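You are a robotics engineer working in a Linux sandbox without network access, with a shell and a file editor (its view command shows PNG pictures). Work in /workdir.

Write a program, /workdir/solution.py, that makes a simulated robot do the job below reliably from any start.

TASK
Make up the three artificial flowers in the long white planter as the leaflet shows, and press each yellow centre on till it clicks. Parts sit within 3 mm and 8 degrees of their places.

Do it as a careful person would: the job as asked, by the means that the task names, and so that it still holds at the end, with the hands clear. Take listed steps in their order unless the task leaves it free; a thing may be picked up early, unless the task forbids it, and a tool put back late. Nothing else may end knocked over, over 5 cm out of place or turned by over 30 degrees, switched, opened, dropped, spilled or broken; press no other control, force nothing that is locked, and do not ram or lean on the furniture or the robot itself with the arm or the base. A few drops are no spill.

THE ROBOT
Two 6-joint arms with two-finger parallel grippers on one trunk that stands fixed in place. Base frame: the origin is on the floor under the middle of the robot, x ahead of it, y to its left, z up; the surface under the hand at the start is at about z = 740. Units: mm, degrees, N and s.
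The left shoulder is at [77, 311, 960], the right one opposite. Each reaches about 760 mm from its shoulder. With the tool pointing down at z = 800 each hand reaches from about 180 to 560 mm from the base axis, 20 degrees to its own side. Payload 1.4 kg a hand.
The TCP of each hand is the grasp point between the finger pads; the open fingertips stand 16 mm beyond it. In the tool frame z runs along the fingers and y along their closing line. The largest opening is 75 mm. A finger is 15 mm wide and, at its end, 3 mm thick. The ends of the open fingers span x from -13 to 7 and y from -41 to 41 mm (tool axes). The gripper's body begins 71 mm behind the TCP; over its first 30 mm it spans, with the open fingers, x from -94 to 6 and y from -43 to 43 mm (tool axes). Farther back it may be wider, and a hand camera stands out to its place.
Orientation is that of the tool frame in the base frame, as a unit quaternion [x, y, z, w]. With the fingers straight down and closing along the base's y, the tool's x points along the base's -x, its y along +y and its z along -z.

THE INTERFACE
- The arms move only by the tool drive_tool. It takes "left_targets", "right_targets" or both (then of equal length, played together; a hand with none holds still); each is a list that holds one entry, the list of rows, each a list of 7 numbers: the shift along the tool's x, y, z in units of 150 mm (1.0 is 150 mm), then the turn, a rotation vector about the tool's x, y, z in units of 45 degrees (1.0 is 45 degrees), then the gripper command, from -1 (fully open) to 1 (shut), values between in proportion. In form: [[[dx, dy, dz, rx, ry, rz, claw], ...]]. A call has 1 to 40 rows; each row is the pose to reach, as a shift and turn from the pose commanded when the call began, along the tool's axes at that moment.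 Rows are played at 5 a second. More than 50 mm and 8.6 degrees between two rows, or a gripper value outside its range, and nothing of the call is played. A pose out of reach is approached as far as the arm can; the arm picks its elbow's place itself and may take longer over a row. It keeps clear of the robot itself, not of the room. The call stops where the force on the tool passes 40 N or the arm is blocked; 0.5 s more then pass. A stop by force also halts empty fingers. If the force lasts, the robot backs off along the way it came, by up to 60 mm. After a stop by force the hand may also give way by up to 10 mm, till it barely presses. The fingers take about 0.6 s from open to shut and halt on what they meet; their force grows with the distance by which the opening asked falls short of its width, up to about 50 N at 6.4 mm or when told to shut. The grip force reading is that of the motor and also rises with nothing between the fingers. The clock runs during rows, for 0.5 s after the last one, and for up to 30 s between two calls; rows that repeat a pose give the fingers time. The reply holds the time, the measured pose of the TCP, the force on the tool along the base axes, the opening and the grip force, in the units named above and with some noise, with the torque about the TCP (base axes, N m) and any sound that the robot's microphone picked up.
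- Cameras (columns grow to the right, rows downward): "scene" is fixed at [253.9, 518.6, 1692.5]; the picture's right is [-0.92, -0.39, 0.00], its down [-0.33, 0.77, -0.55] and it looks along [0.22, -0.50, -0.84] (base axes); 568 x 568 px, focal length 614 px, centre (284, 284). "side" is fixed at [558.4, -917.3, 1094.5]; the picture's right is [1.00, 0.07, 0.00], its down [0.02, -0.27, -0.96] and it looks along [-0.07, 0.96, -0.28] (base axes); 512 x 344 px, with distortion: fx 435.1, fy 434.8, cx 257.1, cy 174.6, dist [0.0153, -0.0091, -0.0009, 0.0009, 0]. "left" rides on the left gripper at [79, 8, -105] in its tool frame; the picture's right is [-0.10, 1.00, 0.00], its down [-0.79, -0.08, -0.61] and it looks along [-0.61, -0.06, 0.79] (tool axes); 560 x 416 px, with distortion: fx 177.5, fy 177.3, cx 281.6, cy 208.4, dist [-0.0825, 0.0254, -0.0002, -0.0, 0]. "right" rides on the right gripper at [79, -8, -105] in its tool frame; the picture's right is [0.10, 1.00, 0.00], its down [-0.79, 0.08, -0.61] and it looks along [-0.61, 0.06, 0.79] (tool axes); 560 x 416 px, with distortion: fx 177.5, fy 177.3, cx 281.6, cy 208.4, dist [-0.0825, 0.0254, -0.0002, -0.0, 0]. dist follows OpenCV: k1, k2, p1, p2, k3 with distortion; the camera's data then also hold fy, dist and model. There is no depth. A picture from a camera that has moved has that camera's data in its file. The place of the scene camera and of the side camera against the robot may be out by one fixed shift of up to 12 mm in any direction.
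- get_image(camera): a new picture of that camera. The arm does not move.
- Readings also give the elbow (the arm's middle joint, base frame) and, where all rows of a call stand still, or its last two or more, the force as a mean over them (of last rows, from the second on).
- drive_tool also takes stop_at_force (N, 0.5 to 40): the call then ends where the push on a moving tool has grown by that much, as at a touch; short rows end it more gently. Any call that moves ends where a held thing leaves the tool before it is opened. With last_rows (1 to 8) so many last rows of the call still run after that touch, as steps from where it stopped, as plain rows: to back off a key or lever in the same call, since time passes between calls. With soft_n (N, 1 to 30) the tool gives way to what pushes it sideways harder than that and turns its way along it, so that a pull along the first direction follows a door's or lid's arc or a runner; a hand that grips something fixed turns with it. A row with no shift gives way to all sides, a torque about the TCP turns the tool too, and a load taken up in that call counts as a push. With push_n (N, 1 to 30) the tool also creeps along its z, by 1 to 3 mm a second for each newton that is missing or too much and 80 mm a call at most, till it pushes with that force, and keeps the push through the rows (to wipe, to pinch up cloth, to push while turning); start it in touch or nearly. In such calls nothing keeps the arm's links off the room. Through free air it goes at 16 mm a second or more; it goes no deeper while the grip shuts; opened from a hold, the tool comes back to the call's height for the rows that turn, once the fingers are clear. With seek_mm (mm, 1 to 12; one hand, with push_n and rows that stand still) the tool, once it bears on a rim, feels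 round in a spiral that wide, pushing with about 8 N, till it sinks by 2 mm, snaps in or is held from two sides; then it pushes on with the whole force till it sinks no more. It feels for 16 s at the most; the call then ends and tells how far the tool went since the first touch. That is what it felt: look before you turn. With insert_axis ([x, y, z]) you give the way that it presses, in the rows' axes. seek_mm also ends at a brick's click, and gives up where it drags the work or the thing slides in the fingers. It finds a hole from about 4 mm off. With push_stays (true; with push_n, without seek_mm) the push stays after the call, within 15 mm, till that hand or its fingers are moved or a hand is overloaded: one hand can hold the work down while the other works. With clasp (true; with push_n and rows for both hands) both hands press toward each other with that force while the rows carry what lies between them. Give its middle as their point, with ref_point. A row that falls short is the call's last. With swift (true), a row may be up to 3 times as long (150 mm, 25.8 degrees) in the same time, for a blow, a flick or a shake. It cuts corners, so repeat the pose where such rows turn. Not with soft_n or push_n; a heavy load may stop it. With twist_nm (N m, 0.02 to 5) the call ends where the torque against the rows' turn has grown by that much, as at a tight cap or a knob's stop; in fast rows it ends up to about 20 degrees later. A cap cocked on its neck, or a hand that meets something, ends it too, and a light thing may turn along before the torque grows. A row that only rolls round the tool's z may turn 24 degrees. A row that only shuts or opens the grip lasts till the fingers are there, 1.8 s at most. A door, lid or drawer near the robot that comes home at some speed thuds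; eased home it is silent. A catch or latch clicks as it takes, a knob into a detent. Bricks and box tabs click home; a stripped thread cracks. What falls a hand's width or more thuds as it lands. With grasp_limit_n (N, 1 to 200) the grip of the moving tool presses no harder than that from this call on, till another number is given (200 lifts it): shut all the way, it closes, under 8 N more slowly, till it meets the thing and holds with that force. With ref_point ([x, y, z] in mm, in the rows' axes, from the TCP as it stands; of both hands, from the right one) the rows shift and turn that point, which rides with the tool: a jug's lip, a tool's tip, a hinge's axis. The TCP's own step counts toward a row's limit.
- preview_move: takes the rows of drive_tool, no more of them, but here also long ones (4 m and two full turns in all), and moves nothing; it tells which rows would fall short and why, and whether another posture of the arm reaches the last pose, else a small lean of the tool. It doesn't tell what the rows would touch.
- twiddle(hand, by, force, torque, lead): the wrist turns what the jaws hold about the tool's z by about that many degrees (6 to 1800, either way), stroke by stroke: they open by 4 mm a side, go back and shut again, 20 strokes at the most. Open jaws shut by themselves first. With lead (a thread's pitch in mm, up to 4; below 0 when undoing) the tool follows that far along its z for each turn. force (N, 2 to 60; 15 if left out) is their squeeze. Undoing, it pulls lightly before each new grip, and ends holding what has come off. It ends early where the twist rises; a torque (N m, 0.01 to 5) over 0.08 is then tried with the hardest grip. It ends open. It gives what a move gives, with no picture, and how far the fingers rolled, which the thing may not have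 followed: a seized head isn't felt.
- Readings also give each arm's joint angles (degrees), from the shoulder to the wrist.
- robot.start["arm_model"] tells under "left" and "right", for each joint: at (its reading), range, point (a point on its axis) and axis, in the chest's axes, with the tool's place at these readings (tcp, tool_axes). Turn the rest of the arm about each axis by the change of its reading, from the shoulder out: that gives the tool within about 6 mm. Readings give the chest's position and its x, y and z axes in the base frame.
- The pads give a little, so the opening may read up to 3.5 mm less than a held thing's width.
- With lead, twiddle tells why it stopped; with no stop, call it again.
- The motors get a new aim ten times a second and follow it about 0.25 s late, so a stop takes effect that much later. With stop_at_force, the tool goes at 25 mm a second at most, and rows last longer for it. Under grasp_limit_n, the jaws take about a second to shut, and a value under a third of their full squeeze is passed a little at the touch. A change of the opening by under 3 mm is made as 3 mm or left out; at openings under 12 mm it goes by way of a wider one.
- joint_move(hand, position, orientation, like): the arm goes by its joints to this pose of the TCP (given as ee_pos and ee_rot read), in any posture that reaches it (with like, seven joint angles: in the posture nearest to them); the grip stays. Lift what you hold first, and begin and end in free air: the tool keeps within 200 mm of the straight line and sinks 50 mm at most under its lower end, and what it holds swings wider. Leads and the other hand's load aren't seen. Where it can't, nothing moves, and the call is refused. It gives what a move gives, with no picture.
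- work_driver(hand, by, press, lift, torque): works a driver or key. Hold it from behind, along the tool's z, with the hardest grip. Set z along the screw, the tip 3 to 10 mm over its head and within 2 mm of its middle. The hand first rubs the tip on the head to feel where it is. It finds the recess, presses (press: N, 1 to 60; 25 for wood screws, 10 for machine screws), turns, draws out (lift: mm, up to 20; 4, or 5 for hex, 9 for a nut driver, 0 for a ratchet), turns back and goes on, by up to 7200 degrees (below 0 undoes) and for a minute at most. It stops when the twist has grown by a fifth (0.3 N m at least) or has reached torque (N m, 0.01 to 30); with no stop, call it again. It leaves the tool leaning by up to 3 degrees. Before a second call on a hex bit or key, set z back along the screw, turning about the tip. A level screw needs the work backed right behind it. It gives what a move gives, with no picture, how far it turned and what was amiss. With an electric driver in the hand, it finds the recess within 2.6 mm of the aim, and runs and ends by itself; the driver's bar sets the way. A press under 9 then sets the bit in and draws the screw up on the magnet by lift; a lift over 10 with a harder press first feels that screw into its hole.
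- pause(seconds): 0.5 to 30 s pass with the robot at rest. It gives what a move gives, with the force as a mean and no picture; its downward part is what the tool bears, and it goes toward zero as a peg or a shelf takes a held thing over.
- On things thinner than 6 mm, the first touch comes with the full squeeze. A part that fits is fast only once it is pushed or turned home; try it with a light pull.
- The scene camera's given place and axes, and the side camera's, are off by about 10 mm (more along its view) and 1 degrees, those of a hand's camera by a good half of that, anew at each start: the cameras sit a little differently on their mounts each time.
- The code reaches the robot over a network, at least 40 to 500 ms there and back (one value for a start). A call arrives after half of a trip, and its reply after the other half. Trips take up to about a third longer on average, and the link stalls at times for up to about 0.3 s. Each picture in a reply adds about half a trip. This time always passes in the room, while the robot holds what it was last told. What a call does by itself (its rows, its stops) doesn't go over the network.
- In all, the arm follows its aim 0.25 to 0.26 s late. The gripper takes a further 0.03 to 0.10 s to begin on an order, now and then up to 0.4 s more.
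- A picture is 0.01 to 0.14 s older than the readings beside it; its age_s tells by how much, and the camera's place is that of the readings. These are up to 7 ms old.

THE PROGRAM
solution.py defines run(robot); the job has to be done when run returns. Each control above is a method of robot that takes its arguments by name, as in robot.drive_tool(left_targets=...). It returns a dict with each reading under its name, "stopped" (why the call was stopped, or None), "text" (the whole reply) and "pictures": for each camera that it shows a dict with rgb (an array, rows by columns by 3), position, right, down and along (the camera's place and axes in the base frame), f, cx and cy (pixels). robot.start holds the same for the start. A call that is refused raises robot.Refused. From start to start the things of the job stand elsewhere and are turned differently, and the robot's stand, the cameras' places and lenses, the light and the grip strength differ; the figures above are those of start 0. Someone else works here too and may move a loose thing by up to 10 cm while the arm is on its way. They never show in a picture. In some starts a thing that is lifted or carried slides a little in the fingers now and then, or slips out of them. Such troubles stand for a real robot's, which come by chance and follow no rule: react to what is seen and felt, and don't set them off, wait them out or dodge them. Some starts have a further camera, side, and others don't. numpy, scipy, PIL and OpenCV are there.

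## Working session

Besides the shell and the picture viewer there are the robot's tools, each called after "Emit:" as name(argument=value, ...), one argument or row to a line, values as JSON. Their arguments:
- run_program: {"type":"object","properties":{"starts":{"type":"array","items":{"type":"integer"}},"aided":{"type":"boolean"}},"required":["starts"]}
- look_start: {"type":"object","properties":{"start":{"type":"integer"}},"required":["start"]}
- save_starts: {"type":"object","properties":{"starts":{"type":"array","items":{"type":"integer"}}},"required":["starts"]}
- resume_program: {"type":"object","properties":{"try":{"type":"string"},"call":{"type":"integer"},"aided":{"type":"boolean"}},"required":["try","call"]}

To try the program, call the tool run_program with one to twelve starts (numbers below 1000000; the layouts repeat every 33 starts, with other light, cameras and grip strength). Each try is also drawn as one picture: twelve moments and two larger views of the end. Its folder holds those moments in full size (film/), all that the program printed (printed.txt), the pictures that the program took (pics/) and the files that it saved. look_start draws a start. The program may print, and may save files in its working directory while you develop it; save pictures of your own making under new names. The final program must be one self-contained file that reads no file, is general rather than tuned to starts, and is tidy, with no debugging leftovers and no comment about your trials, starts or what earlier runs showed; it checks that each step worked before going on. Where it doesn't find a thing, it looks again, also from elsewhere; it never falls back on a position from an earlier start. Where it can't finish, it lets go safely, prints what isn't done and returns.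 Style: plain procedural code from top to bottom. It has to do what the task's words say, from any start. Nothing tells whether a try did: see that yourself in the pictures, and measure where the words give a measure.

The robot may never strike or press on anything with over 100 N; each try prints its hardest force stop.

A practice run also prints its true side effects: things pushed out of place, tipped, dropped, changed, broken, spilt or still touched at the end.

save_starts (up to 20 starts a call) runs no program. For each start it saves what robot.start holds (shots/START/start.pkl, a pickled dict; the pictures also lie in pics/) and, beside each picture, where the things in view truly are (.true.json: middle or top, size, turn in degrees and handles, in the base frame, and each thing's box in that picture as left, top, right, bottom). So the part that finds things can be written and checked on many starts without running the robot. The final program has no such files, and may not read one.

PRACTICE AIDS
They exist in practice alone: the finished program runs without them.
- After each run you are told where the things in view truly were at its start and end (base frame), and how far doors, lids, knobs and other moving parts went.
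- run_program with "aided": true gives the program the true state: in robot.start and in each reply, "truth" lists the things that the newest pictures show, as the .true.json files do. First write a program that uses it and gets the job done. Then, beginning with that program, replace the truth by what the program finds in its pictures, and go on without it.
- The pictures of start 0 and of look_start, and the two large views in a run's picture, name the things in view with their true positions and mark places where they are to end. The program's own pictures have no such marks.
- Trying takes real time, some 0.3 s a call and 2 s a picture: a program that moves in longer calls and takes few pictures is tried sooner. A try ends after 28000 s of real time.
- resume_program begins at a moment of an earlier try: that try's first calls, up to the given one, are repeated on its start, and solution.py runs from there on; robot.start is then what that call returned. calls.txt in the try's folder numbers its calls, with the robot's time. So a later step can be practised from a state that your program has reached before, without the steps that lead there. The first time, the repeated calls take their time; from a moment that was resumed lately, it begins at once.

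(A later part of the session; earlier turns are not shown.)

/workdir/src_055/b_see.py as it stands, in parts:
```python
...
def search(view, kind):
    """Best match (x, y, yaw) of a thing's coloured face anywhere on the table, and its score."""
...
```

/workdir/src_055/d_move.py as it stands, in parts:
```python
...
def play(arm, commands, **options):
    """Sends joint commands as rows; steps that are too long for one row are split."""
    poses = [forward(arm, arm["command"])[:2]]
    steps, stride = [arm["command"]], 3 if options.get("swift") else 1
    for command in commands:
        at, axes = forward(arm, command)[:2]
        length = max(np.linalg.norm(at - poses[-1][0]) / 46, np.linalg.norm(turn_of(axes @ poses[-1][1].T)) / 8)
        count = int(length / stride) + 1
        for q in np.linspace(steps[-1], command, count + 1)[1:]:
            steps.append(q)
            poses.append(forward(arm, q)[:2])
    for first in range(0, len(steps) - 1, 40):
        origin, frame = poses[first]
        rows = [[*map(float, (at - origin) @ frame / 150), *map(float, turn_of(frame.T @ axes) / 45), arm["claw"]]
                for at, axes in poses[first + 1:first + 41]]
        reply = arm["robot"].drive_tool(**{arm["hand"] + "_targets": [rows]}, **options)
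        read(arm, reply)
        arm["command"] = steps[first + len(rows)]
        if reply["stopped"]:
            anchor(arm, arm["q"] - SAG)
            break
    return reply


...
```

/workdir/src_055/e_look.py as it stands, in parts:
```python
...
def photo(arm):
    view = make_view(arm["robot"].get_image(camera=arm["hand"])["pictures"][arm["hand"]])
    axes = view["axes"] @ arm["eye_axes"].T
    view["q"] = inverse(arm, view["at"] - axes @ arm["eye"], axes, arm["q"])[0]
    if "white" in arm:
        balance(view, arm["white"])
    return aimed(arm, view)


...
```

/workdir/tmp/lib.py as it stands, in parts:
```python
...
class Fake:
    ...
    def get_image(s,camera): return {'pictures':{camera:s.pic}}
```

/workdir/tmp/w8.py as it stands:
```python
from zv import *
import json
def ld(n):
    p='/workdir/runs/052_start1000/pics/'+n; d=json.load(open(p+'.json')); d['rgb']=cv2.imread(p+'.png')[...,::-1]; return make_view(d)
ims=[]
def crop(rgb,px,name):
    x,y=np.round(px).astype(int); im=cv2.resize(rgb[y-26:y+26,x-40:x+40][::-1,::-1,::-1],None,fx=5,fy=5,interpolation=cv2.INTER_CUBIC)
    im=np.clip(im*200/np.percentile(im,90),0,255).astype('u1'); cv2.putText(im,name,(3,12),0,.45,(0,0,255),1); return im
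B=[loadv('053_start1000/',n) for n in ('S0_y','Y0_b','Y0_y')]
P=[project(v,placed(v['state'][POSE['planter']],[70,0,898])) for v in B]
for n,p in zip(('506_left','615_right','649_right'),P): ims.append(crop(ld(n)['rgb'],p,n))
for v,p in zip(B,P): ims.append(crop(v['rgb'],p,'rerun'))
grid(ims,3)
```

```bash
cd /workdir && ls runs/055_start1018/pics | grep png | tail -150 | tr '\n' ' ' | sed 's/.png//g'; echo; cat src/c0_const.py; cat src/g_parts.py
```

```text
369_right 373_left 375_right 377_right 378_left 380_right 381_left 383_right 384_left 386_right 387_left 399_left 402_left 407_right 409_right 412_right 416_left 418_right 420_right 421_left 424_right 425_left 427_right 428_left 430_right 431_left 433_right 434_left 436_right 437_left 448_left 452_left 456_right 458_right 461_right 465_left 468_right 470_right 471_left 473_right 474_left 476_right 477_left 486_left 489_left 494_right 496_right 499_right 501_right 505_left 507_right 509_right 510_left 512_right 513_left 516_right 517_left 519_right 520_left 528_left 531_left 535_right 537_right 541_right 543_right 547_left 549_right 551_right 552_left 554_right 555_left 557_right 558_left 565_left 569_left 573_right 575_right 578_right 582_left 584_right 586_right 587_left 589_right 591_left 596_right 597_left 608_left 611_right 615_left 618_left 621_left 623_left 627_right 629_left 631_left 632_right 634_left 635_right 637_left 638_right 640_left 641_right 643_left 644_right 646_left 647_right 649_left 650_right 661_left 662_right 665_right 668_right 672_left 674_left 677_left 679_left 683_right 685_left 688_left 689_right 691_left 692_right 694_left 695_right 697_left 698_right 711_left 712_right 715_right 718_right 722_left 725_left 728_left 730_left 732_left 736_right 738_left 740_left 741_right 743_left 744_right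 749_left 750_right 752_left 753_right 761_left 762_right 767_left 768_right 771_right 


# ---------------------------------------------------------------- the things and the robot

TABLE_Z, RIM_Z, FOAM_Z, CRUISE_Z = 740.0, 801.0, 797.0, 975.0
FOOT_Z = 744.0                                        # the foot of a stem that stands in its board
THINGS = {
    "planter": {"half": [98.0, 28.6], "rim": [102.2, 32.15], "top": FOAM_Z, "colour": "green",
                "yaw": -90, "side": (-350, 300), "shows": 0.42},
    "stem board": {"half": [100.0, 105.0], "top": 762.0, "colour": "wood", "yaw": 0, "side": (0, 650), "shows": 0.42},
    "ring board": {"half": [85.0, 105.0], "top": 748.0, "colour": "wood", "yaw": 0, "side": (-650, -30), "shows": 0.3},
}
SPACING = 70.0                                        # between the holes of the planter and the pegs of a board
SUNK = [43.5, 23.5, 43.5]                             # depths of the planter's holes, from right to left
LEAVES = [90.0, 35.0, 90.0]                           # the leaflet's angles between leaves and planter
BEAD, NECK, STEM = 78.0, 125.0, 151.0                 # heights on a stem: its bead, the start of its pin, its tip
BAR, PIN = 7.0, 3.0                                   # thickness of a stem and of its pin
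HUB, LIP = 5.7, 1.5                                   # radius of a ring's hub, and how far it stands out below
WIDEST = 56.0                                         # a large ring that is held narrower has rolled in the fingers

# x: the row on the board; ahead: how far the fingertips reach past the part's middle;
# stub: how far the part hangs below them; opening, width and free: the jaws before, while and after they hold it;
# stages: the mark on the stem, the gap above it and the tolerance to align to, the dip past it and its least;
# seat: the heights on the stem and the half width within which the fitted part shows, and its least area there
STALK = {"name": "stem", "board": "stem board", "x": 60.0, "grip": 848.0, "pitch": 55,
         "opening": 37.5, "width": 5.6, "free": 25, "squeeze": 200, "seat": (90, 150, 12, 100)}
COLLAR = {"name": "leaf collar", "board": "stem board", "x": -10.0, "ahead": -1.0, "stub": 5.6,
          "pitch": 55, "opening": 30, "width": 12.5, "free": 21.5, "squeeze": 25, "seat": (75, 110, 40, 100),
          "stages": [(STEM - 13, 24, 0.8, 2, -6), (NECK, 10, 0.45, 12, 5)], "shape": (13.0, 3.5, "leafy")}
CENTRE = {"name": "centre", "board": "stem board", "x": -78.0, "ahead": -1.2, "stub": 8.4,
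          "pitch": 55, "opening": 30, "width": 10.9, "free": 15, "squeeze": 200, "seat": (146, 166, 10, 30),
          "stages": [(STEM, 10, 0.35, 10, 3.5)], "shape": (12.0, 5.0, "golden")}
LARGE = {"name": "large ring", "board": "ring board", "x": 40.0, "ahead": 1.0, "stub": 4.8,
         "pitch": 45, "opening": 66, "width": 55.4, "free": 64.4, "squeeze": 25, "seat": (122, 145, 30, 200),
         "stages": [(STEM, 13, 0.45, 13, 5)], "heading": 127, "onto": 23.0, "petals": 7}
SMALL = {"name": "small ring", "board": "ring board", "x": -45.0, "ahead": 1.0, "stub": 4.3,
         "pitch": 45, "opening": 52, "width": 37.6, "free": 52, "squeeze": 25, "seat": (145, 168, 20, 50),
         "stages": [(STEM, 13, 0.45, 8.5, 4.5)], "heading": 120, "onto": 6.5, "petals": 6}

LOOKOUTS = ((400, 280, -10), (370, 220, -25), (360, 340, 10), (400, 180, 0))      # x, y, heading; for the left hand
ASIDE = (0, 7, -7)                                    # degrees round the stem, for one look after another
CORNER = np.array([6.0, 0.0, 16.0])                   # the fingertips' lowest corner, in tool axes
BAND = np.array([0.45, 1.7, 1.1, 1.2, 0.9, 0.8])      # degrees by which friction lets a joint trail
SAG = np.array([0.0, 0.3, 0.15, 0.1, 0.0, 0.0])       # degrees by which a joint rests past its command
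LEAD = np.array([BAND - SAG, -BAND - SAG])            # degrees by which a command has to lead, up and down
STIFFNESS = np.array([80.0, 80, 80, 10, 10, 10])      # N m a radian
SHOULDER = np.eye(6)[1]

# An arm's state: what its readings miss, where its camera sits and where the things stand.
OFFSET, DRIFT, MOUNT, LEAN = slice(0, 6), slice(6, 12), slice(12, 15), slice(15, 18)
POSE = {"planter": slice(18, 21), "stem board": slice(21, 24), "ring board": slice(24, 27)}
SPREAD = np.r_[0.1, 1.5, 1.5, 3, 2, 3, [0.35] * 6, 7, 5, 8, 0.5, 0.5, 0.5, [25, 25, 8] * 3]


class Unfinished(Exception):
    """The job can't go on."""


# ---------------------------------------------------------------- seeing the parts

def sideways(view, point, axis=UP):
    """The direction square to an axis and to the line of sight; it points to the viewer's right."""
    return unit(np.cross(point - view["at"], axis))


def strip(view, foot, top, across, pitch=1.0):
    """The picture along a line from foot to top at these offsets across it, and where it is inside."""
    line = foot + np.arange(0, np.linalg.norm(top - foot) + 0.01, pitch)[:, None] * unit(top - foot)
    pixels = project(view, line[:, None] + across[:, None] * sideways(view, foot, top - foot))
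    return sample(view["soft"], pixels), in_picture(view, pixels)


def leafy(colour):
    """How much a colour is like the dark green of stems and collars."""
    r, g, b = np.moveaxis(colour, -1, 0)
    return np.maximum(ramp((g - b) / (g + 8), 0.08, 0.25) * ramp(g - r, 0, 5), ramp(g, 45, 25))


def find_stem(view, foot, up, spans, reach):
    """Foot and top of the stem near a line, told from these spans of its length, and how much shows."""
    step, top = 0.25, foot + STEM * up
    across = np.arange(-reach - 7, reach + 7.01, step)
    colour, seen = strip(view, foot, top, across)
    rows = np.concatenate([np.arange(*span) for span in spans])
    colour, seen, half = colour[rows], seen[rows], np.where(rows > NECK, PIN, BAR)[:, None] / 2
    edge = np.linalg.norm(np.gradient(np.sqrt(colour + 4), step, axis=1), axis=2) * seen
    index, spread = np.arange(len(rows))[:, None], np.maximum(half, 1.7)

    def at(values, offsets):
        return map_coordinates(values, np.broadcast_arrays(index, (offsets - across[0]) / step), order=1)

    bar = np.sqrt(at(edge, across - spread) * at(edge, across + spread))
    bar = np.tanh(bar / 0.8) * leafy(colour) * np.exp(-edge / (bar + 0.1))
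    terms = np.c_[(rows - rows.mean()) / 60, np.ones(len(rows))]
    slopes, middles = np.arange(-9, 9.1, 0.3), across[np.abs(across) <= reach]
    sums = np.array([at(bar, middles + terms[:, :1] * slope).sum(0) for slope in slopes]) / max(seen.mean(1).sum(), 30)
    i, j = np.unravel_index(sums.argmax(), sums.shape)
    fit = np.array([slopes[i], middles[j]])
    for window in (1.5, 1.0):
        sides, heights = [], []
        for sign in (-1, 1):
            near = np.abs(across - (terms @ fit)[:, None] - sign * spread) < window
            summit, height = peak(edge, near)
            sides.append(across[0] + summit * step)
            heights.append(height)
        middle = np.mean(sides, 0)
        weight = np.tanh(np.min(heights, 0)) * ramp(np.abs(sides[1] - sides[0] - 2 * spread[:, 0]), 1.6, 0.8)
        for scale in (0.6, 0.3, 0.3):
            miss = middle - terms @ fit
            trust = weight / (1 + (miss / scale) ** 2)
            fit = fit + np.linalg.solve(terms.T @ (terms * trust[:, None]) + 0.02 * np.eye(2), terms.T @ (trust * miss))
    ends = np.polyval(fit, (np.array([0, STEM]) - rows.mean()) / 60)
    return np.array([foot, top]) + ends[:, None] * sideways(view, foot, up), sums.max()


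def find_neck(view, stem, covered):
    """By how much the thick part of a stem ends higher than expected, and how clearly it shows."""
    up, step = unit(stem[1] - stem[0]), 0.25
    colour = strip(view, stem[0] + (NECK - 22) * up, stem[0] + (NECK + 12) * up, np.arange(-2.5, 2.6), step)[0]
    level = np.sqrt(colour + 4)
    unlike = np.linalg.norm(level - np.median(level[:48], 0), axis=2).mean(1)
    smooth = gaussian_filter1d(unlike, 1 / step)
    if covered:
        least = minimum_filter1d(smooth, 15, origin=-7, mode="nearest")
        return np.argmax(least > 2) * step - 22, least.max() - 2
    least = np.minimum.accumulate(smooth[::-1])[::-1]
    rise = gaussian_filter1d(unlike, 0.8 / step, order=1) / step
    index, strength = peak((rise * np.exp(-np.roll(least, 12) / 2))[None], np.arange(len(rise)) > 48)
    return index[0] * step - 22, strength[0]


def find_stub(view, point, slack, width, tall, hue):
    """Middle of an upright cylinder's lower end, at most slack beside point, and how well it matches."""
    step, reach = 0.25, 18
    across = np.arange(-reach, reach + 0.01, step)
    colour = strip(view, point - reach * UP, point + reach * UP, across, step)[0]
    level = np.sqrt(colour + 4)
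    slope = abs(point[2] - view["at"][2]) / np.linalg.norm((point - view["at"])[:2])
    x, z = np.meshgrid(*[np.arange(-36, 37) * step] * 2)
    end = z + slope * np.sqrt(np.maximum(width ** 2 / 4 - x * x, 0))
    inside = (np.abs(x) < width / 2 - 1) & (end > 1) & (z < tall)

    def mean(values, mask):
        return cv2.filter2D(values.astype(np.float32), -1, (mask / mask.sum()).astype(np.float32))

    rise, slant = np.gradient(level, step, axis=(0, 1))
    walls = [np.linalg.norm(mean(slant, (np.abs(x - sign * width / 2) < 0.3) & (z > 0.9) & (z < tall)), axis=2)
             for sign in (-1, 1)]
    floor = np.linalg.norm(mean(rise, (np.abs(end) < 0.3) & (np.abs(x) > 2.4) & (np.abs(x) < width / 2 - 1)), axis=2)
    score = np.cbrt(walls[0] * walls[1] * floor) * mean((leafy if hue == "leafy" else golden)(colour), inside) ** 2
    score[:24], score[-24:], score[:, np.abs(across) > slack] = 0, 0, 0
    i, j = np.unravel_index(score.argmax(), score.shape)
    near = np.abs(np.arange(len(across)) - j) < 5
    column = np.mean([peak(wall[i][None], near)[0][0] for wall in walls])
    return point + (column * step - reach) * sideways(view, point) + (i * step - reach) * UP, score[i, j]


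def find_leaf(view, base, yaw):
    """By how much a collar's near leaf is clearly seen to be turned from the bearing yaw."""
    def contrast(spin, rise):
        pixels = project(view, base + rise * UP + leaf @ turn((yaw + spin) * UP).T)
        normal = unit(np.gradient(pixels, axis=0))[:, ::-1] * [1, -1]
        normal *= 2 * np.sign(((pixels - pixels.mean(0)) * normal).sum())
        return np.tanh(2 * (sample(blue, pixels + normal) - sample(blue, pixels - normal))).mean()

    rim, spins = np.radians(np.arange(-110, 111, 10)), np.arange(-45, 46)
    leaf = np.c_[22.3 + 20 * np.cos(rim), 10 * np.sin(rim), 13.3 + 5 * np.cos(rim)]
    blue = np.log(view["soft"][..., 2] + 6)
    scores = np.array([max(contrast(spin, rise) for rise in range(-2, 3)) for spin in spins])
    DEV["leaf"] = (spins[scores.argmax()], scores.max(), scores.max() - scores[np.abs(spins) < 5].max())  # DEV
    return spins[scores.argmax()] * (scores.max() > scores[np.abs(spins) < 5].max() + 0.2)


def find_ring(view, point, opening):
    """How far to the right of point a ring stands between the open fingers, told from its mirror symmetry."""
    step = 0.3
    across = np.arange(-opening / 2, opening / 2 + 0.01, step)
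    colour = strip(view, point - 5 * UP, point + 8 * UP, across, step)[0]
    slant = np.tanh(np.gradient(np.sqrt(colour + 4), step, axis=1) / 0.3)
    mirrored = -np.fft.irfft(np.fft.rfft(slant, 2 * len(across), axis=1) ** 2, axis=1).sum((0, 2))
    offsets = across[0] + np.arange(len(mirrored)) * step / 2
    return across[0] + peak(mirrored[None], np.abs(offsets) < 7)[0][0] * step / 2


def underside(slope, step):
    """Radius, bearing and height of the points of a ring that show round its bore from below."""
    x, z, y = np.meshgrid(*[np.arange(-14, 14.01, step)] * 2, np.arange(-20, 20, 0.2))
    radius = np.hypot(x, y)
    solid = z + slope * y > (radius > HUB) * (LIP + 1.1 * (radius - HUB))
    first = solid.argmax(2)[..., None]
    radius, y, z = (np.take_along_axis(values, first, 2)[..., 0] for values in (radius, y, z))
    return np.where(solid.any(2), radius, 99), np.degrees(np.arctan2(y, x[..., 0])), z + slope * y


def find_bore(view, point, petals):
    """Middle of a ring's bore seen from below near point, and how well it matches."""
    def blurred(image, width, height=None):
        return cv2.GaussianBlur(image.astype(np.float32), (0, 0), sigmaX=width / step, sigmaY=(height or width) / step)

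    def dark_marks(image):
        marks = cv2.morphologyEx(image, cv2.MORPH_BLACKHAT, cv2.getStructuringElement(cv2.MORPH_ELLIPSE, (13, 13)))
        return marks - blurred(marks, 1.1)

    step, reach, period = 0.4, 30.0, 360 / petals
    span = np.arange(-reach, reach + 0.01, step)
    colour = strip(view, point - reach * UP, point + reach * UP, span, step)[0].astype(np.float32)
    marks = dark_marks(np.sqrt(colour.mean(2)))
    radius, angle, height = underside((point[2] - view["at"][2]) / np.linalg.norm((point - view["at"])[:2]), step)
    scores = []
    for petal in np.arange(6) * period / 6:
        cleft = period / 2 - np.abs(wrap(angle - petal, period)) < 0.18 * period * ramp(radius, 10, HUB)
        shade = np.where(radius > 16, 0.35, np.where(height < 0.15, radius < 2.4, 0.3 + 0.7 * (cleft | (height < LIP))))
        scores.append(cv2.matchTemplate(marks, dark_marks(blurred(1 - shade, 0.9)), cv2.TM_CCOEFF_NORMED,
                                        mask=(radius < 12).astype(np.float32)))
    scores = np.nan_to_num(scores, posinf=0.0).max(0)
    i, j = np.add(np.unravel_index(scores.argmax(), scores.shape), len(radius) // 2)
    dark, index = -blurred(np.sqrt(colour[..., 1]), 0.8, 0.3), np.arange(len(span))
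    row = peak(dark[None, :, j], np.abs(index - i) < 3)[0][0]
    column = peak(dark[None, round(row)], np.abs(index - j) < 4)[0][0]
    return point + (column * step - reach) * sideways(view, point) + (row * step - reach) * UP, scores.max()


def find_petals(view, bore, petals):
    """The bearing of a ring's petals, told from the clefts between them on the near side of its bore."""
    angles = np.radians(bearing(view["at"] - bore) + np.linspace(-360, 360, 61) / petals)
    radius, angle = np.meshgrid(np.arange(7, 10, 0.3), angles, indexing="ij")
    points = bore + np.stack([radius * np.cos(angle), radius * np.sin(angle), LIP + (radius - HUB) / 2], -1)
    grey = np.log(sample(view["rgb"].mean(2), project(view, points)) + 4)
    return np.degrees(np.angle((grey * np.hanning(61) * np.exp(1j * petals * angle)).mean())) / petals


def find_hole(view, hole):
    """Middle of the dark hole near a point on the foam, or None."""
    span = np.arange(-9, 9.1, 0.4)
    grid = hole + np.stack([*np.meshgrid(span, span), np.zeros((len(span),) * 2)], -1)
    pixels = project(view, grid)
    green, seen = sample(view["soft"][..., 1], pixels), in_picture(view, pixels, 0)
    foam, darkest = np.percentile(green, 65), green.min()
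    weight = ramp(green, darkest + 0.35 * (foam - darkest) + 0.01, darkest + 0.1 * (foam - darkest)) * seen
    if darkest > 0.6 * foam or weight.sum() < 25:
        return None
    return (grid * weight[..., None]).sum((0, 1)) / weight.sum()


def cross(views, points):
    """Where on the plan two views' lines of sight through these points cross."""
    ways = np.array([sideways(view, point) for view, point in zip(views, points)])
    return np.linalg.solve(ways[:, :2], (ways * points).sum(1))


def height_at(view, point, place):
    """Height at which the line of sight through point passes a place on the plan."""
    way = point - view["at"]
    return view["at"][2] + way[2] * np.linalg.norm(place - view["at"][:2]) / np.linalg.norm(way[:2])


def on_line(line, z):
    return line[0] + (line[1] - line[0]) * (z - line[0][2]) / (line[1][2] - line[0][2])


def carried(view, pose, into):
    """A view from a frame in which the planter stands at pose, in the frame where it stands at into."""
    spin = turn([0, 0, into[2] - pose[2]])
    return dict(view, at=spin @ (view["at"] - [*pose[:2], 0]) + [*into[:2], 0], axes=spin @ view["axes"])


def plumb(views, bars, z):
    """Where, at height z, the line runs that two views see as these bars."""
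    normals = np.array([unit(np.cross(bar[0] - view["at"], bar[1] - view["at"])) for view, bar in zip(views, bars)])
    offsets = np.array([normal @ view["at"] for normal, view in zip(normals, views)])
    return np.r_[np.linalg.solve(normals[:, :2], offsets - normals[:, 2] * z), z]


def find_bead(view, foot, top):
    """Height of the bead on the stem that runs from foot to top."""
    across = np.array([-8.0, -4.7, 4.7, 8.0])
    colour, seen = strip(view, foot, top, across)
    level = np.sqrt(colour + 4)
    step = np.minimum(*(np.linalg.norm(level[:, k] - level[:, k + 1], axis=1) for k in (0, 2))) * seen.all(1)
    dark = -level[:, 1:3, 1].mean(1)
    bump = gaussian_filter1d(dark, 1.5) - gaussian_filter1d(dark, 6.0)
    return foot[2] + unit(top - foot)[2] * peak((bump * np.tanh(step / 2))[None])[0][0]
```

```bash
cd /workdir && python - <<'E'
from PIL import Image, ImageDraw
d='runs/055_start1018/pics/'
names=['578_right','584_right','586_right','589_right','596_right','587_left','591_left','597_left','608_left','738_left','752_left','767_left']
W=Image.new('RGB',(4*420,3*312))
for i,n in enumerate(names):
    try: im=Image.open(d+n+'.png').convert('RGB')
    except Exception as e: print(n,e); continue
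    im=im.crop((140,60,420,268)).resize((420,312),Image.LANCZOS)
    ImageDraw.Draw(im).text((4,4),n,fill=(255,255,0))
    W.paste(im,((i%4)*420,(i//4)*312))
W.save('tmp/v.png')
E
tail -3 runs/055_start1018/calls.txt; awk 'NR>=515 && NR<=565' runs/055_start1018/calls.txt | sed 's/drive_tool/D/; s/get_image/I/; s/ s / /' | tr '\n' ';'
```

```text
711 1215.7 s get_image
712 1218.1 s drive_tool
713 1221.8 s drive_tool
515 889.0 I;516 893.3 D;517 894.5 joint_move;518 898.3 D;519 898.7 I;520 902.4 D;521 902.8 I;522 905.7 D;523 907.9 D;524 908.3 I;525 910.6 D;526 912.2 D;527 914.4 D;528 914.8 I;529 920.2 D;530 920.6 I;531 924.1 D;532 924.5 I;533 925.2 I;534 928.2 D;535 928.7 I;536 929.4 I;537 931.6 D;538 933.2 D;539 934.4 D;540 935.8 D;541 936.2 I;542 936.9 I;543 940.0 D;544 941.6 D;545 942.8 D;546 944.5 D;547 946.2 D;548 947.3 D;549 948.9 D;550 951.0 D;551 953.8 D;552 957.1 D;553 957.5 I;554 962.5 D;555 965.9 D;556 966.3 I;557 969.5 D;558 970.6 joint_move;559 974.3 D;560 974.8 I;561 978.9 D;562 979.3 I;563 982.3 D;564 984.4 D;565 984.9 I;
```

View /workdir/tmp/v.png

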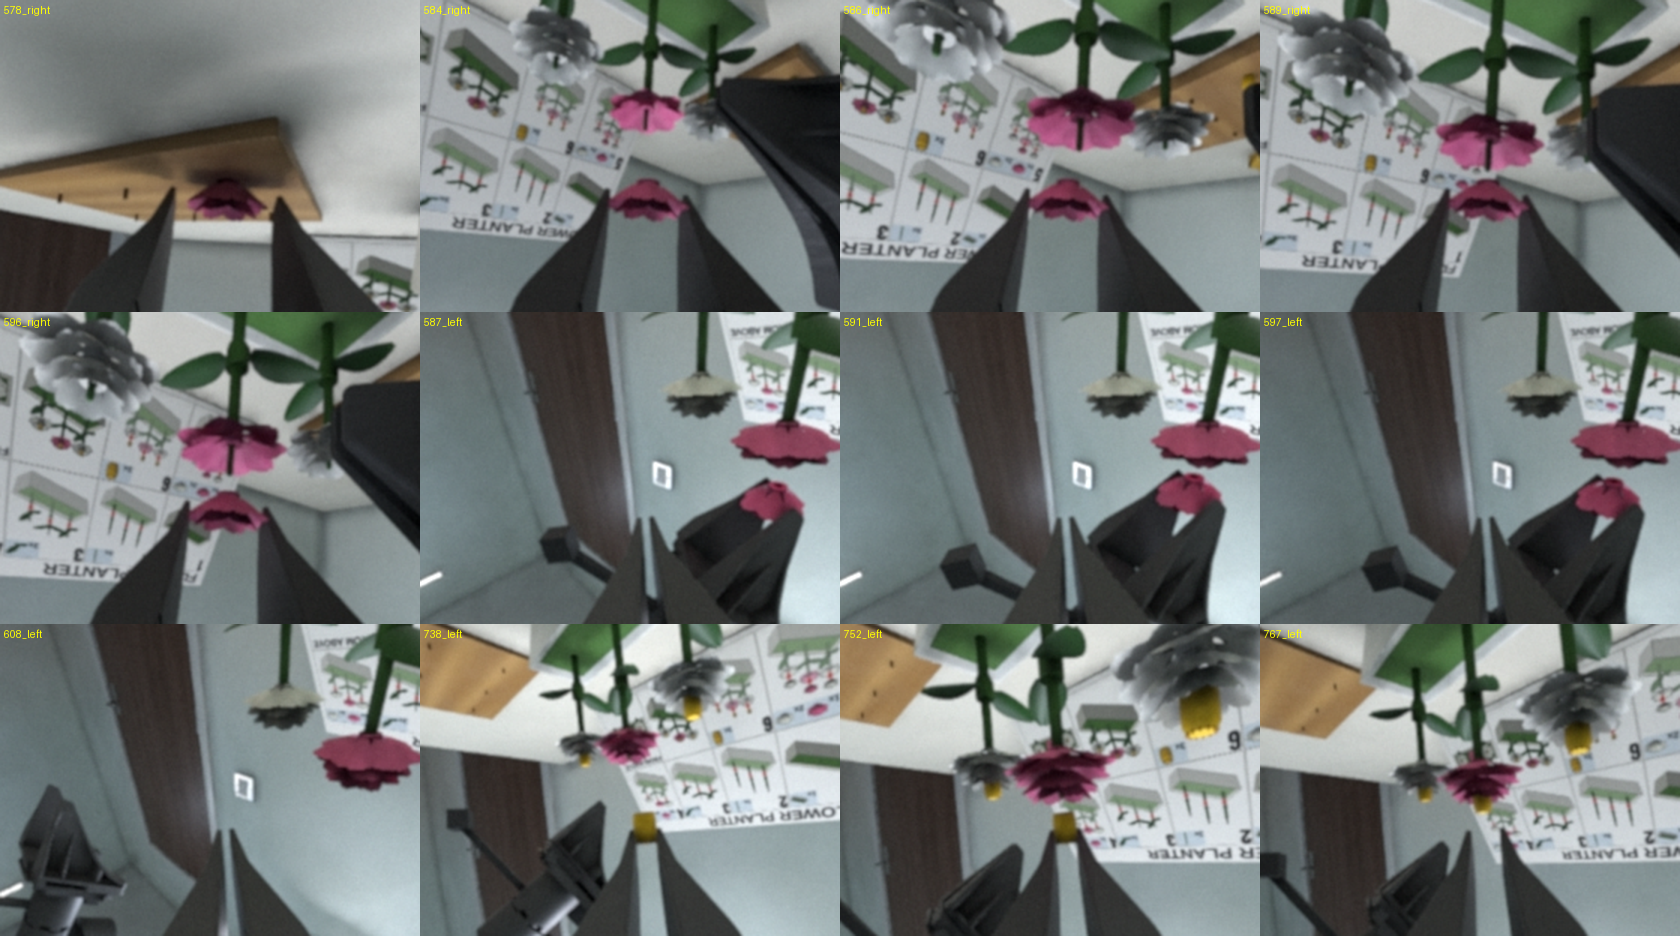

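```bash
cd /workdir && cat > solution.py <<'E'
import numpy as np
from scipy.spatial.transform import Rotation as Ro
def run(robot):
    r = robot.get_image(camera="right")
    z = Ro.from_quat(r["right_ee_rot"]).as_matrix()
    print("heading", np.degrees(np.arctan2(z[1, 2], z[0, 2])).round(1), "y axis", z[:, 1].round(3), "w", r["right_width"], r["right_ee_pos"])
    for t in r.get("truth", []):
        if "small" in t["name"]: print(t["centre"], t["yaw"], t["tilt"])
E
```

```text
(no output)
```

Emit:
resume_program(
  try="055_start1018",
  call=533,
  aided=true,
)

```text
start 1018: the program crashed; ended at 926 s after 1 calls; force stops 0; side effects: fl inner1 is still touched; picture: runs/056_start1018/film.png
truly, at the start (base frame, mm): flower planter middle [555.0, -44.0, 770.0], turned -79.0 degrees; flower stem middle [634.0, 361.0, 819.0], turned 99.0 degrees; leaf collar middle [565.0, 350.0, 772.0], turned 9.0 degrees; large petal ring middle [573.0, -320.0, 756.0], turned 96.0 degrees; small petal ring middle [496.0, -399.0, 757.0], turned 96.0 degrees; flower stem middle [645.0, 292.0, 819.0], turned 99.0 degrees; leaf collar middle [576.0, 281.0, 772.0], turned 9.0 degrees; large petal ring middle [580.0, -390.0, 756.0], turned 96.0 degrees; small petal ring middle [482.0, -260.0, 757.0], turned 96.0 degrees; flower stem middle [656.0, 223.0, 819.0], turned 99.0 degrees; leaf collar middle [587.0, 212.0, 772.0], turned 9.0 degrees; large petal ring middle [566.0, -250.0, 756.0], turned 96.0 degrees; small petal ring middle [489.0, -329.0, 757.0], turned 96.0 degrees; flower centre middle [498.0, 339.0, 770.0], turned 99.0 degrees; flower centre middle [509.0, 270.0, 770.0], turned 99.0 degrees; flower centre middle [520.0, 201.0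, 770.0], turned 99.0 degrees
truly, at the end (base frame, mm): flower planter middle [555.0, -44.0, 770.0], turned -79.0 degrees; flower stem middle [541.0, 25.0, 829.0], turned 68.0 degrees; leaf collar middle [541.0, 25.0, 839.0], turned 12.0 degrees; large petal ring middle [541.0, 25.0, 887.0], turned 127.0 degrees; small petal ring middle [568.0, -113.0, 897.0], turned 161.0 degrees; flower stem middle [555.0, -44.0, 849.0], turned 64.0 degrees; leaf collar middle [555.0, -44.0, 859.0], turned -45.0 degrees; large petal ring middle [554.0, -44.0, 907.0], turned 177.0 degrees; small petal ring middle [561.0, -44.0, 949.0], turned 160.0 degrees; flower stem middle [568.0, -113.0, 829.0], turned 66.0 degrees; leaf collar middle [568.0, -113.0, 839.0], turned 9.0 degrees; large petal ring middle [568.0, -112.0, 887.0], turned 126.0 degrees; small petal ring middle [541.0, 25.0, 897.0], turned 160.0 degrees; flower centre middle [509.0, 270.0, 770.0], turned 99.0 degrees; flower centre middle [520.0, 201.0, 770.0], turned 99.0 degrees; flower leaflet middle [846.0, -61.0, 873.0], turned -86.0 degrees
Traceback (most recent call last):
  File "solution.py", line 5, in run
    z = Ro.from_quat(r["right_ee_rot"]).as_matrix()
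                     ~^^^^^^^^^^^^^^^^
KeyError: 'right_ee_rot'
```

Emit:
resume_program(
  try="055_start1018",
  call=542,
  aided=true,
)

```text
start 1018: the program crashed; ended at 938 s after 1 calls; force stops 0; side effects: fl inner1 is still touched; picture: runs/057_start1018/film.png
truly, at the start (base frame, mm): flower planter middle [555.0, -44.0, 770.0], turned -79.0 degrees; flower stem middle [634.0, 361.0, 819.0], turned 99.0 degrees; leaf collar middle [565.0, 350.0, 772.0], turned 9.0 degrees; large petal ring middle [573.0, -320.0, 756.0], turned 96.0 degrees; small petal ring middle [496.0, -399.0, 757.0], turned 96.0 degrees; flower stem middle [645.0, 292.0, 819.0], turned 99.0 degrees; leaf collar middle [576.0, 281.0, 772.0], turned 9.0 degrees; large petal ring middle [580.0, -390.0, 756.0], turned 96.0 degrees; small petal ring middle [482.0, -260.0, 757.0], turned 96.0 degrees; flower stem middle [656.0, 223.0, 819.0], turned 99.0 degrees; leaf collar middle [587.0, 212.0, 772.0], turned 9.0 degrees; large petal ring middle [566.0, -250.0, 756.0], turned 96.0 degrees; small petal ring middle [489.0, -329.0, 757.0], turned 96.0 degrees; flower centre middle [498.0, 339.0, 770.0], turned 99.0 degrees; flower centre middle [509.0, 270.0, 770.0], turned 99.0 degrees; flower centre middle [520.0, 201.0, 770.0], turned 99.0 degrees
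truly, at the end (base frame, mm): flower planter middle [555.0, -44.0, 770.0], turned -79.0 degrees; flower stem middle [541.0, 25.0, 829.0], turned 68.0 degrees; leaf collar middle [541.0, 25.0, 839.0], turned 12.0 degrees; large petal ring middle [541.0, 25.0, 887.0], turned 127.0 degrees; small petal ring middle [568.0, -113.0, 897.0], turned 161.0 degrees; flower stem middle [555.0, -44.0, 849.0], turned 64.0 degrees; leaf collar middle [555.0, -44.0, 859.0], turned -45.0 degrees; large petal ring middle [554.0, -44.0, 907.0], turned 177.0 degrees; small petal ring middle [555.0, -44.0, 944.0], turned 151.0 degrees; flower stem middle [568.0, -113.0, 829.0], turned 66.0 degrees; leaf collar middle [568.0, -113.0, 839.0], turned 9.0 degrees; large petal ring middle [568.0, -112.0, 887.0], turned 126.0 degrees; small petal ring middle [541.0, 25.0, 897.0], turned 160.0 degrees; flower centre middle [509.0, 270.0, 770.0], turned 99.0 degrees; flower centre middle [520.0, 201.0, 770.0], turned 99.0 degrees; flower leaflet middle [846.0, -61.0, 873.0], turned -86.0 degrees
Traceback (most recent call last):
  File "solution.py", line 5, in run
    z = Ro.from_quat(r["right_ee_rot"]).as_matrix()
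                     ~^^^^^^^^^^^^^^^^
KeyError: 'right_ee_rot'
```

Emit:
resume_program(
  try="055_start1018",
  call=550,
  aided=true,
)

```text
start 1018: the program crashed; ended at 952 s after 1 calls; force stops 0; side effects: none; picture: runs/058_start1018/film.png
truly, at the start (base frame, mm): flower planter middle [555.0, -44.0, 770.0], turned -79.0 degrees; flower stem middle [634.0, 361.0, 819.0], turned 99.0 degrees; leaf collar middle [565.0, 350.0, 772.0], turned 9.0 degrees; large petal ring middle [573.0, -320.0, 756.0], turned 96.0 degrees; small petal ring middle [496.0, -399.0, 757.0], turned 96.0 degrees; flower stem middle [645.0, 292.0, 819.0], turned 99.0 degrees; leaf collar middle [576.0, 281.0, 772.0], turned 9.0 degrees; large petal ring middle [580.0, -390.0, 756.0], turned 96.0 degrees; small petal ring middle [482.0, -260.0, 757.0], turned 96.0 degrees; flower stem middle [656.0, 223.0, 819.0], turned 99.0 degrees; leaf collar middle [587.0, 212.0, 772.0], turned 9.0 degrees; large petal ring middle [566.0, -250.0, 756.0], turned 96.0 degrees; small petal ring middle [489.0, -329.0, 757.0], turned 96.0 degrees; flower centre middle [498.0, 339.0, 770.0], turned 99.0 degrees; flower centre middle [509.0, 270.0, 770.0], turned 99.0 degrees; flower centre middle [520.0, 201.0, 770.0], turned 99.0 degrees
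truly, at the end (base frame, mm): flower planter middle [555.0, -44.0, 770.0], turned -79.0 degrees; flower stem middle [541.0, 25.0, 829.0], turned 68.0 degrees; leaf collar middle [542.0, 25.0, 839.0], turned 12.0 degrees; large petal ring middle [541.0, 25.0, 887.0], turned 127.0 degrees; small petal ring middle [568.0, -113.0, 897.0], turned 161.0 degrees; flower stem middle [555.0, -44.0, 849.0], turned 64.0 degrees; leaf collar middle [555.0, -44.0, 859.0], turned -45.0 degrees; large petal ring middle [554.0, -44.0, 907.0], turned 177.0 degrees; small petal ring middle [555.0, -44.0, 917.0], turned 151.0 degrees; flower stem middle [568.0, -113.0, 829.0], turned 66.0 degrees; leaf collar middle [568.0, -113.0, 839.0], turned 9.0 degrees; large petal ring middle [568.0, -112.0, 887.0], turned 126.0 degrees; small petal ring middle [541.0, 25.0, 897.0], turned 160.0 degrees; flower centre middle [509.0, 270.0, 770.0], turned 99.0 degrees; flower centre middle [520.0, 201.0, 770.0], turned 99.0 degrees; flower leaflet middle [846.0, -61.0, 873.0], turned -86.0 degrees
Traceback (most recent call last):
  File "solution.py", line 5, in run
    z = Ro.from_quat(r["right_ee_rot"]).as_matrix()
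                     ~^^^^^^^^^^^^^^^^
KeyError: 'right_ee_rot'
```

```bash
cd /workdir && cp tmp/final_055.py solution.py; grep -l find_petals tmp/t*.py tmp/*.py | sort -u | tr '\n' ' '; echo; ls -t tmp/*.py | head -5; cat tmp/lib.py; ls runs/*/S[012]_w*.pkl | wc -l; ls runs/*/L[012]_w*.pkl | wc -l; ls -d runs/0[345]* | sed 's/_start.*//' | uniq -c | tr '\n' ' '; nproc
```

```text
tmp/e3.py tmp/e4.py tmp/final_052.py tmp/final_055.py 
tmp/judge.py
tmp/final_055.py
tmp/w8.py
tmp/w7.py
tmp/final_052.py
import sys,pickle,time
for f in('a_geom','c0_const','b_see','d_move','e_look','f_glide','g_parts','h_steps'): exec(open(f'/workdir/src/{f}.py').read())
from view import grid
np.set_printoptions(linewidth=200,suppress=True,precision=2)
class Fake:
    def __init__(s,start): s.start=start
    def get_image(s,camera): return {'pictures':{camera:s.pic}}
595
579
      8 runs/030       6 runs/031       8 runs/032       6 runs/033       8 runs/034       4 runs/035      10 runs/036       1 runs/037      10 runs/038      10 runs/039       8 runs/040      12 runs/041       1 runs/042       8 runs/043      12 runs/044       1 runs/045       1 runs/046       1 runs/047       1 runs/048       1 runs/049      12 runs/050       1 runs/051      12 runs/052       3 runs/053       1 runs/054      12 runs/055       1 runs/056       1 runs/057       1 runs/058 2
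```

```bash
cd /workdir && grep -H "roll" runs/04[4-9]*/out.txt runs/05*/out.txt | wc -l; python - <<'E'
import glob,re,numpy as np
rows=[]
for f in sorted(glob.glob('runs/0[345]*/out.txt')):
    tag=None; first=None
    for l in open(f):
        if l.startswith('====='): tag=l.split()[1]; seq=[]
        m=re.search(r'roll (\S+) (\S+) spin (\S+) \((\S+) (\S+) (\S+) y(\S+) t(\d+)',l)
        if m: seq.append([float(x) for x in m.groups()])
        if l.startswith('END') and tag and tag[0] in 'LS' and seq:
            e=re.search(r'%s\([^)]*y(\S+) t'%('la' if tag[0]=='L' else 'sm'),l); P=re.search(r'P\(\S+ \S+ y(\S+)\)',l)
            if e: rows.append((f.split('/')[1],tag,seq,float(e.group(1)),float(P.group(1))))
for T in 'LS':
    R=[r for r in rows if r[1][0]==T]; print(T,len(R),'end sd %.1f'%np.std([r[3] for r in R]))
    for r in R:
        per=360/7 if T=='L' else 60
        s=np.array(r[2]); t0=(s[0,6]-r[4]+per/2)%per-per/2
        if abs(s[:,2]).max()>1.5 or abs(r[3])>2.5 or abs(t0)>4: print(' ',r[0],r[1],'true first %.0f tilt %d'%(t0,s[0,7]),'meas',s[:5,0],'spin',s[-1,2],'end',r[3])
E
```

```text
697
L 210 end sd 1.0
  036_start136 L2 true first -17 tilt 11 meas [-19.6 -20.4 -18.5 -18.4 -18.3] spin 17.7 end -5.0
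  039_start153 L0 true first 0 tilt 2 meas [ 5.9 -1.1 -0.1  0.8  0.8] spin 0.0 end -1.0
  039_start163 L0 true first -1 tilt 2 meas [ 8.4 -5.3 -0.5  0.6  3.8] spin 0.0 end -2.0
  040_start136 L0 true first 13 tilt 2 meas [13.3 10.9 15.  13.5] spin -11.3 end 1.0
  040_start146 L1 true first 3 tilt 5 meas [3.8 2.8 6.9 5.5] spin 0.0 end 4.0
  040_start153 L1 true first -15 tilt 2 meas [-11.9 -14.5 -12.8 -13.7 -12.8] spin 11.2 end -5.0
  040_start165 L1 true first -3 tilt 2 meas [-2.9 -2.3 -2.4] spin 0.0 end -4.0
  040_start168 L1 true first -12 tilt 3 meas [-10.3  -8.7 -10.  -12.7] spin 8.0 end -4.0
  044_start184 L1 true first 2 tilt 3 meas [ 0.4 -0.5  0.5] spin 0.0 end 3.0
  050_start193 L0 true first -1 tilt 2 meas [-5.4 -3.7 -2.  -1.3] spin 0.0 end -1.0
  050_start196 L2 true first -1 tilt 3 meas [4.9 3.7 2.2 4.4 4.1] spin -0.3 end 0.0
S 206 end sd 1.2
  036_start134 S0 true first -3 tilt 3 meas [-3.8 -3.6 -7.4 -2.8 -3.3] spin 0.0 end -3.0
  036_start141 S1 true first 0 tilt 2 meas [7.  2.4 4.5 3.9] spin 0.0 end -3.0
  036_start144 S1 true first -4 tilt 3 meas [ 0.2 -2.9 -2.  -0.2 -0.1] spin 0.0 end -4.0
  036_start150 S2 true first -3 tilt 2 meas [-1.5 -1.3 -2.  -2.6 -4.6] spin 0.0 end -3.0
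  036_start150 S1 true first -1 tilt 2 meas [-5.8  1.1  6.   3.2  0.5] spin 0.0 end 1.0
  038_start150 S2 true first -6 tilt 4 meas [-4.4 -4.8 -2.5  0.5] spin 0.0 end -5.0
  038_start150 S1 true first -3 tilt 2 meas [-4.7  0.5  1.4  1.4] spin 0.0 end -3.0
  038_start153 S0 true first -3 tilt 2 meas [-4.3 -4.1 -5.9 -7.9] spin 1.0 end -3.0
  038_start154 S2 true first -3 tilt 3 meas [-2.5 -4.5 -4.5 -5. ] spin 0.0 end -3.0
  038_start157 S1 true first 0 tilt 2 meas [-8.   2.7  2.9  2.2] spin 0.0 end 4.0
  038_start158 S2 true first -4 tilt 4 meas [-1.2 -1.6  0.2 -1.7 -1.7] spin 0.0 end -4.0
  039_start136 S0 true first -2 tilt 2 meas [-6.2 -0.4 -2.2 -2.7 -2.4] spin 0.0 end -2.0
  039_start153 S1 true first 0 tilt 5 meas [ 6.7  0.3 -1.7  1.8  4. ] spin 0.0 end -2.0
  039_start163 S1 true first -1 tilt 2 meas [ 2.5 27.7  0.7  6.8  3.6] spin 0.0 end -1.0
  040_start165 S0 true first -5 tilt 4 meas [ -2.6 -10.8  -9.3] spin 4.3 end -5.0
  040_start165 S2 true first -4 tilt 4 meas [-1.3 -3.4] spin 0.0 end -4.0
  041_start176 S2 true first -4 tilt 1 meas [-2.5  0.2  1.  -1.7] spin 0.0 end -3.0
  044_start180 S1 true first -1 tilt 2 meas [5.5 4.4 0.7] spin -0.0 end -3.0
  044_start185 S2 true first 0 tilt 2 meas [5.1 5.7] spin -2.6 end 0.0
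  044_start186 S2 true first -4 tilt 3 meas [-6.7 -1.6 -2.  -1.3 -3.6] spin 0.0 end -3.0
  044_start188 S1 true first 0 tilt 2 meas [3.9 7.2 5.1 2.4 5.8] spin -1.3 end 0.0
  044_start190 S0 true first -4 tilt 3 meas [-3.3 -6.2 -9.3] spin 4.3 end -3.0
  050_start192 S0 true first -3 tilt 2 meas [-1.4 -2.  -2.6] spin 0.0 end -3.0
  050_start192 S2 true first -2 tilt 3 meas [ 1.  -5.  -4.1  0.  -1.4] spin 0.0 end -3.0
  050_start193 S2 true first -1 tilt 2 meas [4.9 2.8 1.1] spin 0.0 end 0.0
  050_start196 S1 true first -1 tilt 3 meas [5.9 1.4 2.6] spin 0.0 end -1.0
  050_start202 S1 true first -1 tilt 2 meas [ 1.5 10.1  4.9  0.7  3.9] spin -0.7 end -1.0
```

```bash
cd /workdir && wc -l tmp/e3.py tmp/e4.py tmp/w8.py && cat tmp/view.py | head -20; cat src/a_geom.py | grep -A3 -E "^def " | grep -E "^def |\"\"\"" | cut -c1-140; grep -E "^def " src/b_see.py src/d_move.py src/e_look.py src/f_glide.py | cut -d: -f2- | cut -c1-120; sed -n 1,60p src/b_see.py
```

```text
  91 tmp/e3.py
  20 tmp/e4.py
  13 tmp/w8.py
 124 total
import pickle,cv2,numpy as np,sys
def load(run,n):
    d=pickle.load(open(f'/workdir/runs/{run}/{n}.pkl','rb'))
    return list(d['pictures'].values())[0]
def grid(ims,w,out='/workdir/tmp/v.png'):
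    H=max(i.shape[0] for i in ims);W=max(i.shape[1] for i in ims)
    ims=[cv2.copyMakeBorder(i,0,H-i.shape[0],0,W-i.shape[1],cv2.BORDER_CONSTANT) for i in ims]
    while len(ims)%w: ims.append(np.zeros_like(ims[0]))
    cv2.imwrite(out,np.vstack([np.hstack(ims[i:i+w]) for i in range(0,len(ims),w)]))
if __name__=='__main__':
    grid([load(sys.argv[1],n)['rgb'][::-1,::-1,::-1] for n in sys.argv[3:]],int(sys.argv[2]))
def virt(p,uv,f,size,up=None):
    """virtual undistorted view looking through pixel uv; world-up upright"""
    from cam import ray
    o,d=ray(p,uv); up=np.array([0,0,1.]) if up is None else np.array(up,float)
    r=np.cross(d,up); r/=np.linalg.norm(r); dn=np.cross(d,r)
    W,H=size; x,y=np.meshgrid((np.arange(W)-W/2)/f,(np.arange(H)-H/2)/f)
    D=d+x[...,None]*r+y[...,None]*dn
    return sample(p,D)
def sample(p,D):
def unit(v):
def turn(vector):
    """Rotation matrix of a rotation vector in degrees."""
def turn_of(matrix):
def along(yaw):
def bearing(v):
def wrap(angle, period=360.0):
def attitude(heading, pitch):
    """Tool axes with level jaws, the fingers raised by pitch from straight down."""
def placed(pose, points):
    """Points of a thing that stands at pose (x, y, yaw), in the base frame."""
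def forward(arm, q):
    """Tool position, tool axes, and the Jacobians (per degree) of position and turn."""
def inverse(arm, tcp, axes, q):
    """Joint angles near q for a tool pose, and by how much they miss it."""
def make_view(picture):
def project(view, points):
    """Pixels of base-frame points; points behind or far beside the camera land outside."""
def in_picture(view, pixels, margin=3):
def sample(image, pixels):
def ramp(x, low, high):
def balance(view, white):
def golden(colour):
def outline(kind, pose, eye):
def peak(values, allowed=True):
def find_outline(view, kind, pose, reach):
def search(view, kind):
def read(arm, reply):
def make_arm(robot, hand):
def play(arm, commands, **options):
def anchor(arm, q):
def tool_of(arm, q=None, state=None):
def aimed(arm, view, state=None):
def photo(arm):
def improve(prior, cov, state, misses, noise, outlier):
def loosen(cov, part, spread):
def fit_outline(arm, view, kind, prior, cov, reaches):
def locate(arm, view, kind):
def find_fingertips(view):
def fit_mount(arm, view, found):
def solve(arm, tcp, axes, q):
def led(arm, q, way):
def follow(arm, path, free=True, **options):
def line(arm, poses, speed):
def glide(arm, *poses, speed=160.0, **options):
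def claw_for(opening):
def set_claw(arm, opening, **options):
def radial(arm, point):
def levers(arm, point):
def nudge(arm, step):
def learn(arm, asked, left):
def shoulder_at(arm, angle, way):
def dip(arm, depth, speed=15.0):
def corner(arm):
def tips_at(point, heading, pitch):
def eye_at(arm, point, heading, pitch):
def lift(arm, height, speed=50.0):
def travel(arm, pose):
def push(arm, force):




def balance(view, white):
    """Takes the camera's colour cast out and adds how green, wooden and so on each pixel is."""
    for key in ("rgb", "soft"):
        view[key] = view[key] * (white.mean() / white).astype(np.float32)
    r, g, b = np.moveaxis(view["soft"], -1, 0)
    warm = (r - b) / (r + 8)
    view["green"] = ramp((g - np.maximum(r, b)) / (g + 8), 0.05, 0.16)
    view["pink"] = ramp((r - g) / (r + 8), 0.3, 0.42) * ramp((b - g) / (r + 8), 0.0, 0.08)
    view["wood"] = (ramp(warm, 0.12, 0.22) * ramp((r - g) / (r + 8), 0.03, 0.1) * ramp(r, 35, 55)
                    * ramp((g - b) / (g + 8), 0.03, 0.1) * ramp((g - b) / (g + 8), 0.62, 0.52))


def golden(colour):
    """How much a colour is like the yellow of the centres."""
    r, g, b = np.moveaxis(colour, -1, 0)
    return ramp((g - b) / (g + 8), 0.35, 0.6) * ramp((r - g) / (r + 8), -0.05, 0.03)


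def outline(kind, pose, eye):
    """Points round a thing's coloured face as seen from eye, with their outward directions."""
    thing = THINGS[kind]
    eye = turn([0, 0, -pose[2]]) @ (eye - [pose[0], pose[1], 0.0])
    sides = [(0, 1), (1, 1), (0, -1), (1, -1)]
    reach, level = [], []
    for axis, sign in sides:
        half, z = thing["half"][axis], thing["top"]
        if kind == "planter":
            rim = thing["rim"][axis]
            half = min(half, rim + (rim - sign * eye[axis]) * (RIM_Z - z) / max(eye[2] - RIM_Z, 5.0))
        elif sign * eye[axis] > half:
            z = TABLE_Z
        reach.append(half)
        level.append(z)
    points, outward = [], []
    for k, (axis, sign) in enumerate(sides):
        low, high = -reach[3 - axis] + 5, reach[1 - axis] - 5
        side = np.zeros((max(int((high - low) / 4), 2), 3))
        side[:, axis], side[:, 2] = sign * reach[k], level[k]
        side[:, 1 - axis] = np.linspace(low, high, len(side))
        points.append(side)
        outward.append(np.tile(sign * np.eye(3)[axis], (len(side), 1)))
    return np.vstack(points), np.vstack(outward)


def peak(values, allowed=True):
    """Index, with its fraction, and height of the highest allowed value in each row."""
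    k = np.clip(np.where(allowed, values, -np.inf).argmax(1), 1, values.shape[1] - 2)
    a, b, c = (values[np.arange(len(k)), k + d] for d in (-1, 0, 1))
    return k + np.clip(0.5 * (a - c) / np.minimum(a - 2 * b + c, -1e-6), -1, 1), b


def find_outline(view, kind, pose, reach):
    """Where the outline's points really are in the picture: (points, pixels, normals, how many should show)."""
    points, outward = outline(kind, pose, view["at"])
    pixels = project(view, placed(pose, points))
    tangent = unit(project(view, placed(pose, points + np.cross(UP, outward))) - pixels + 1e-9)
```

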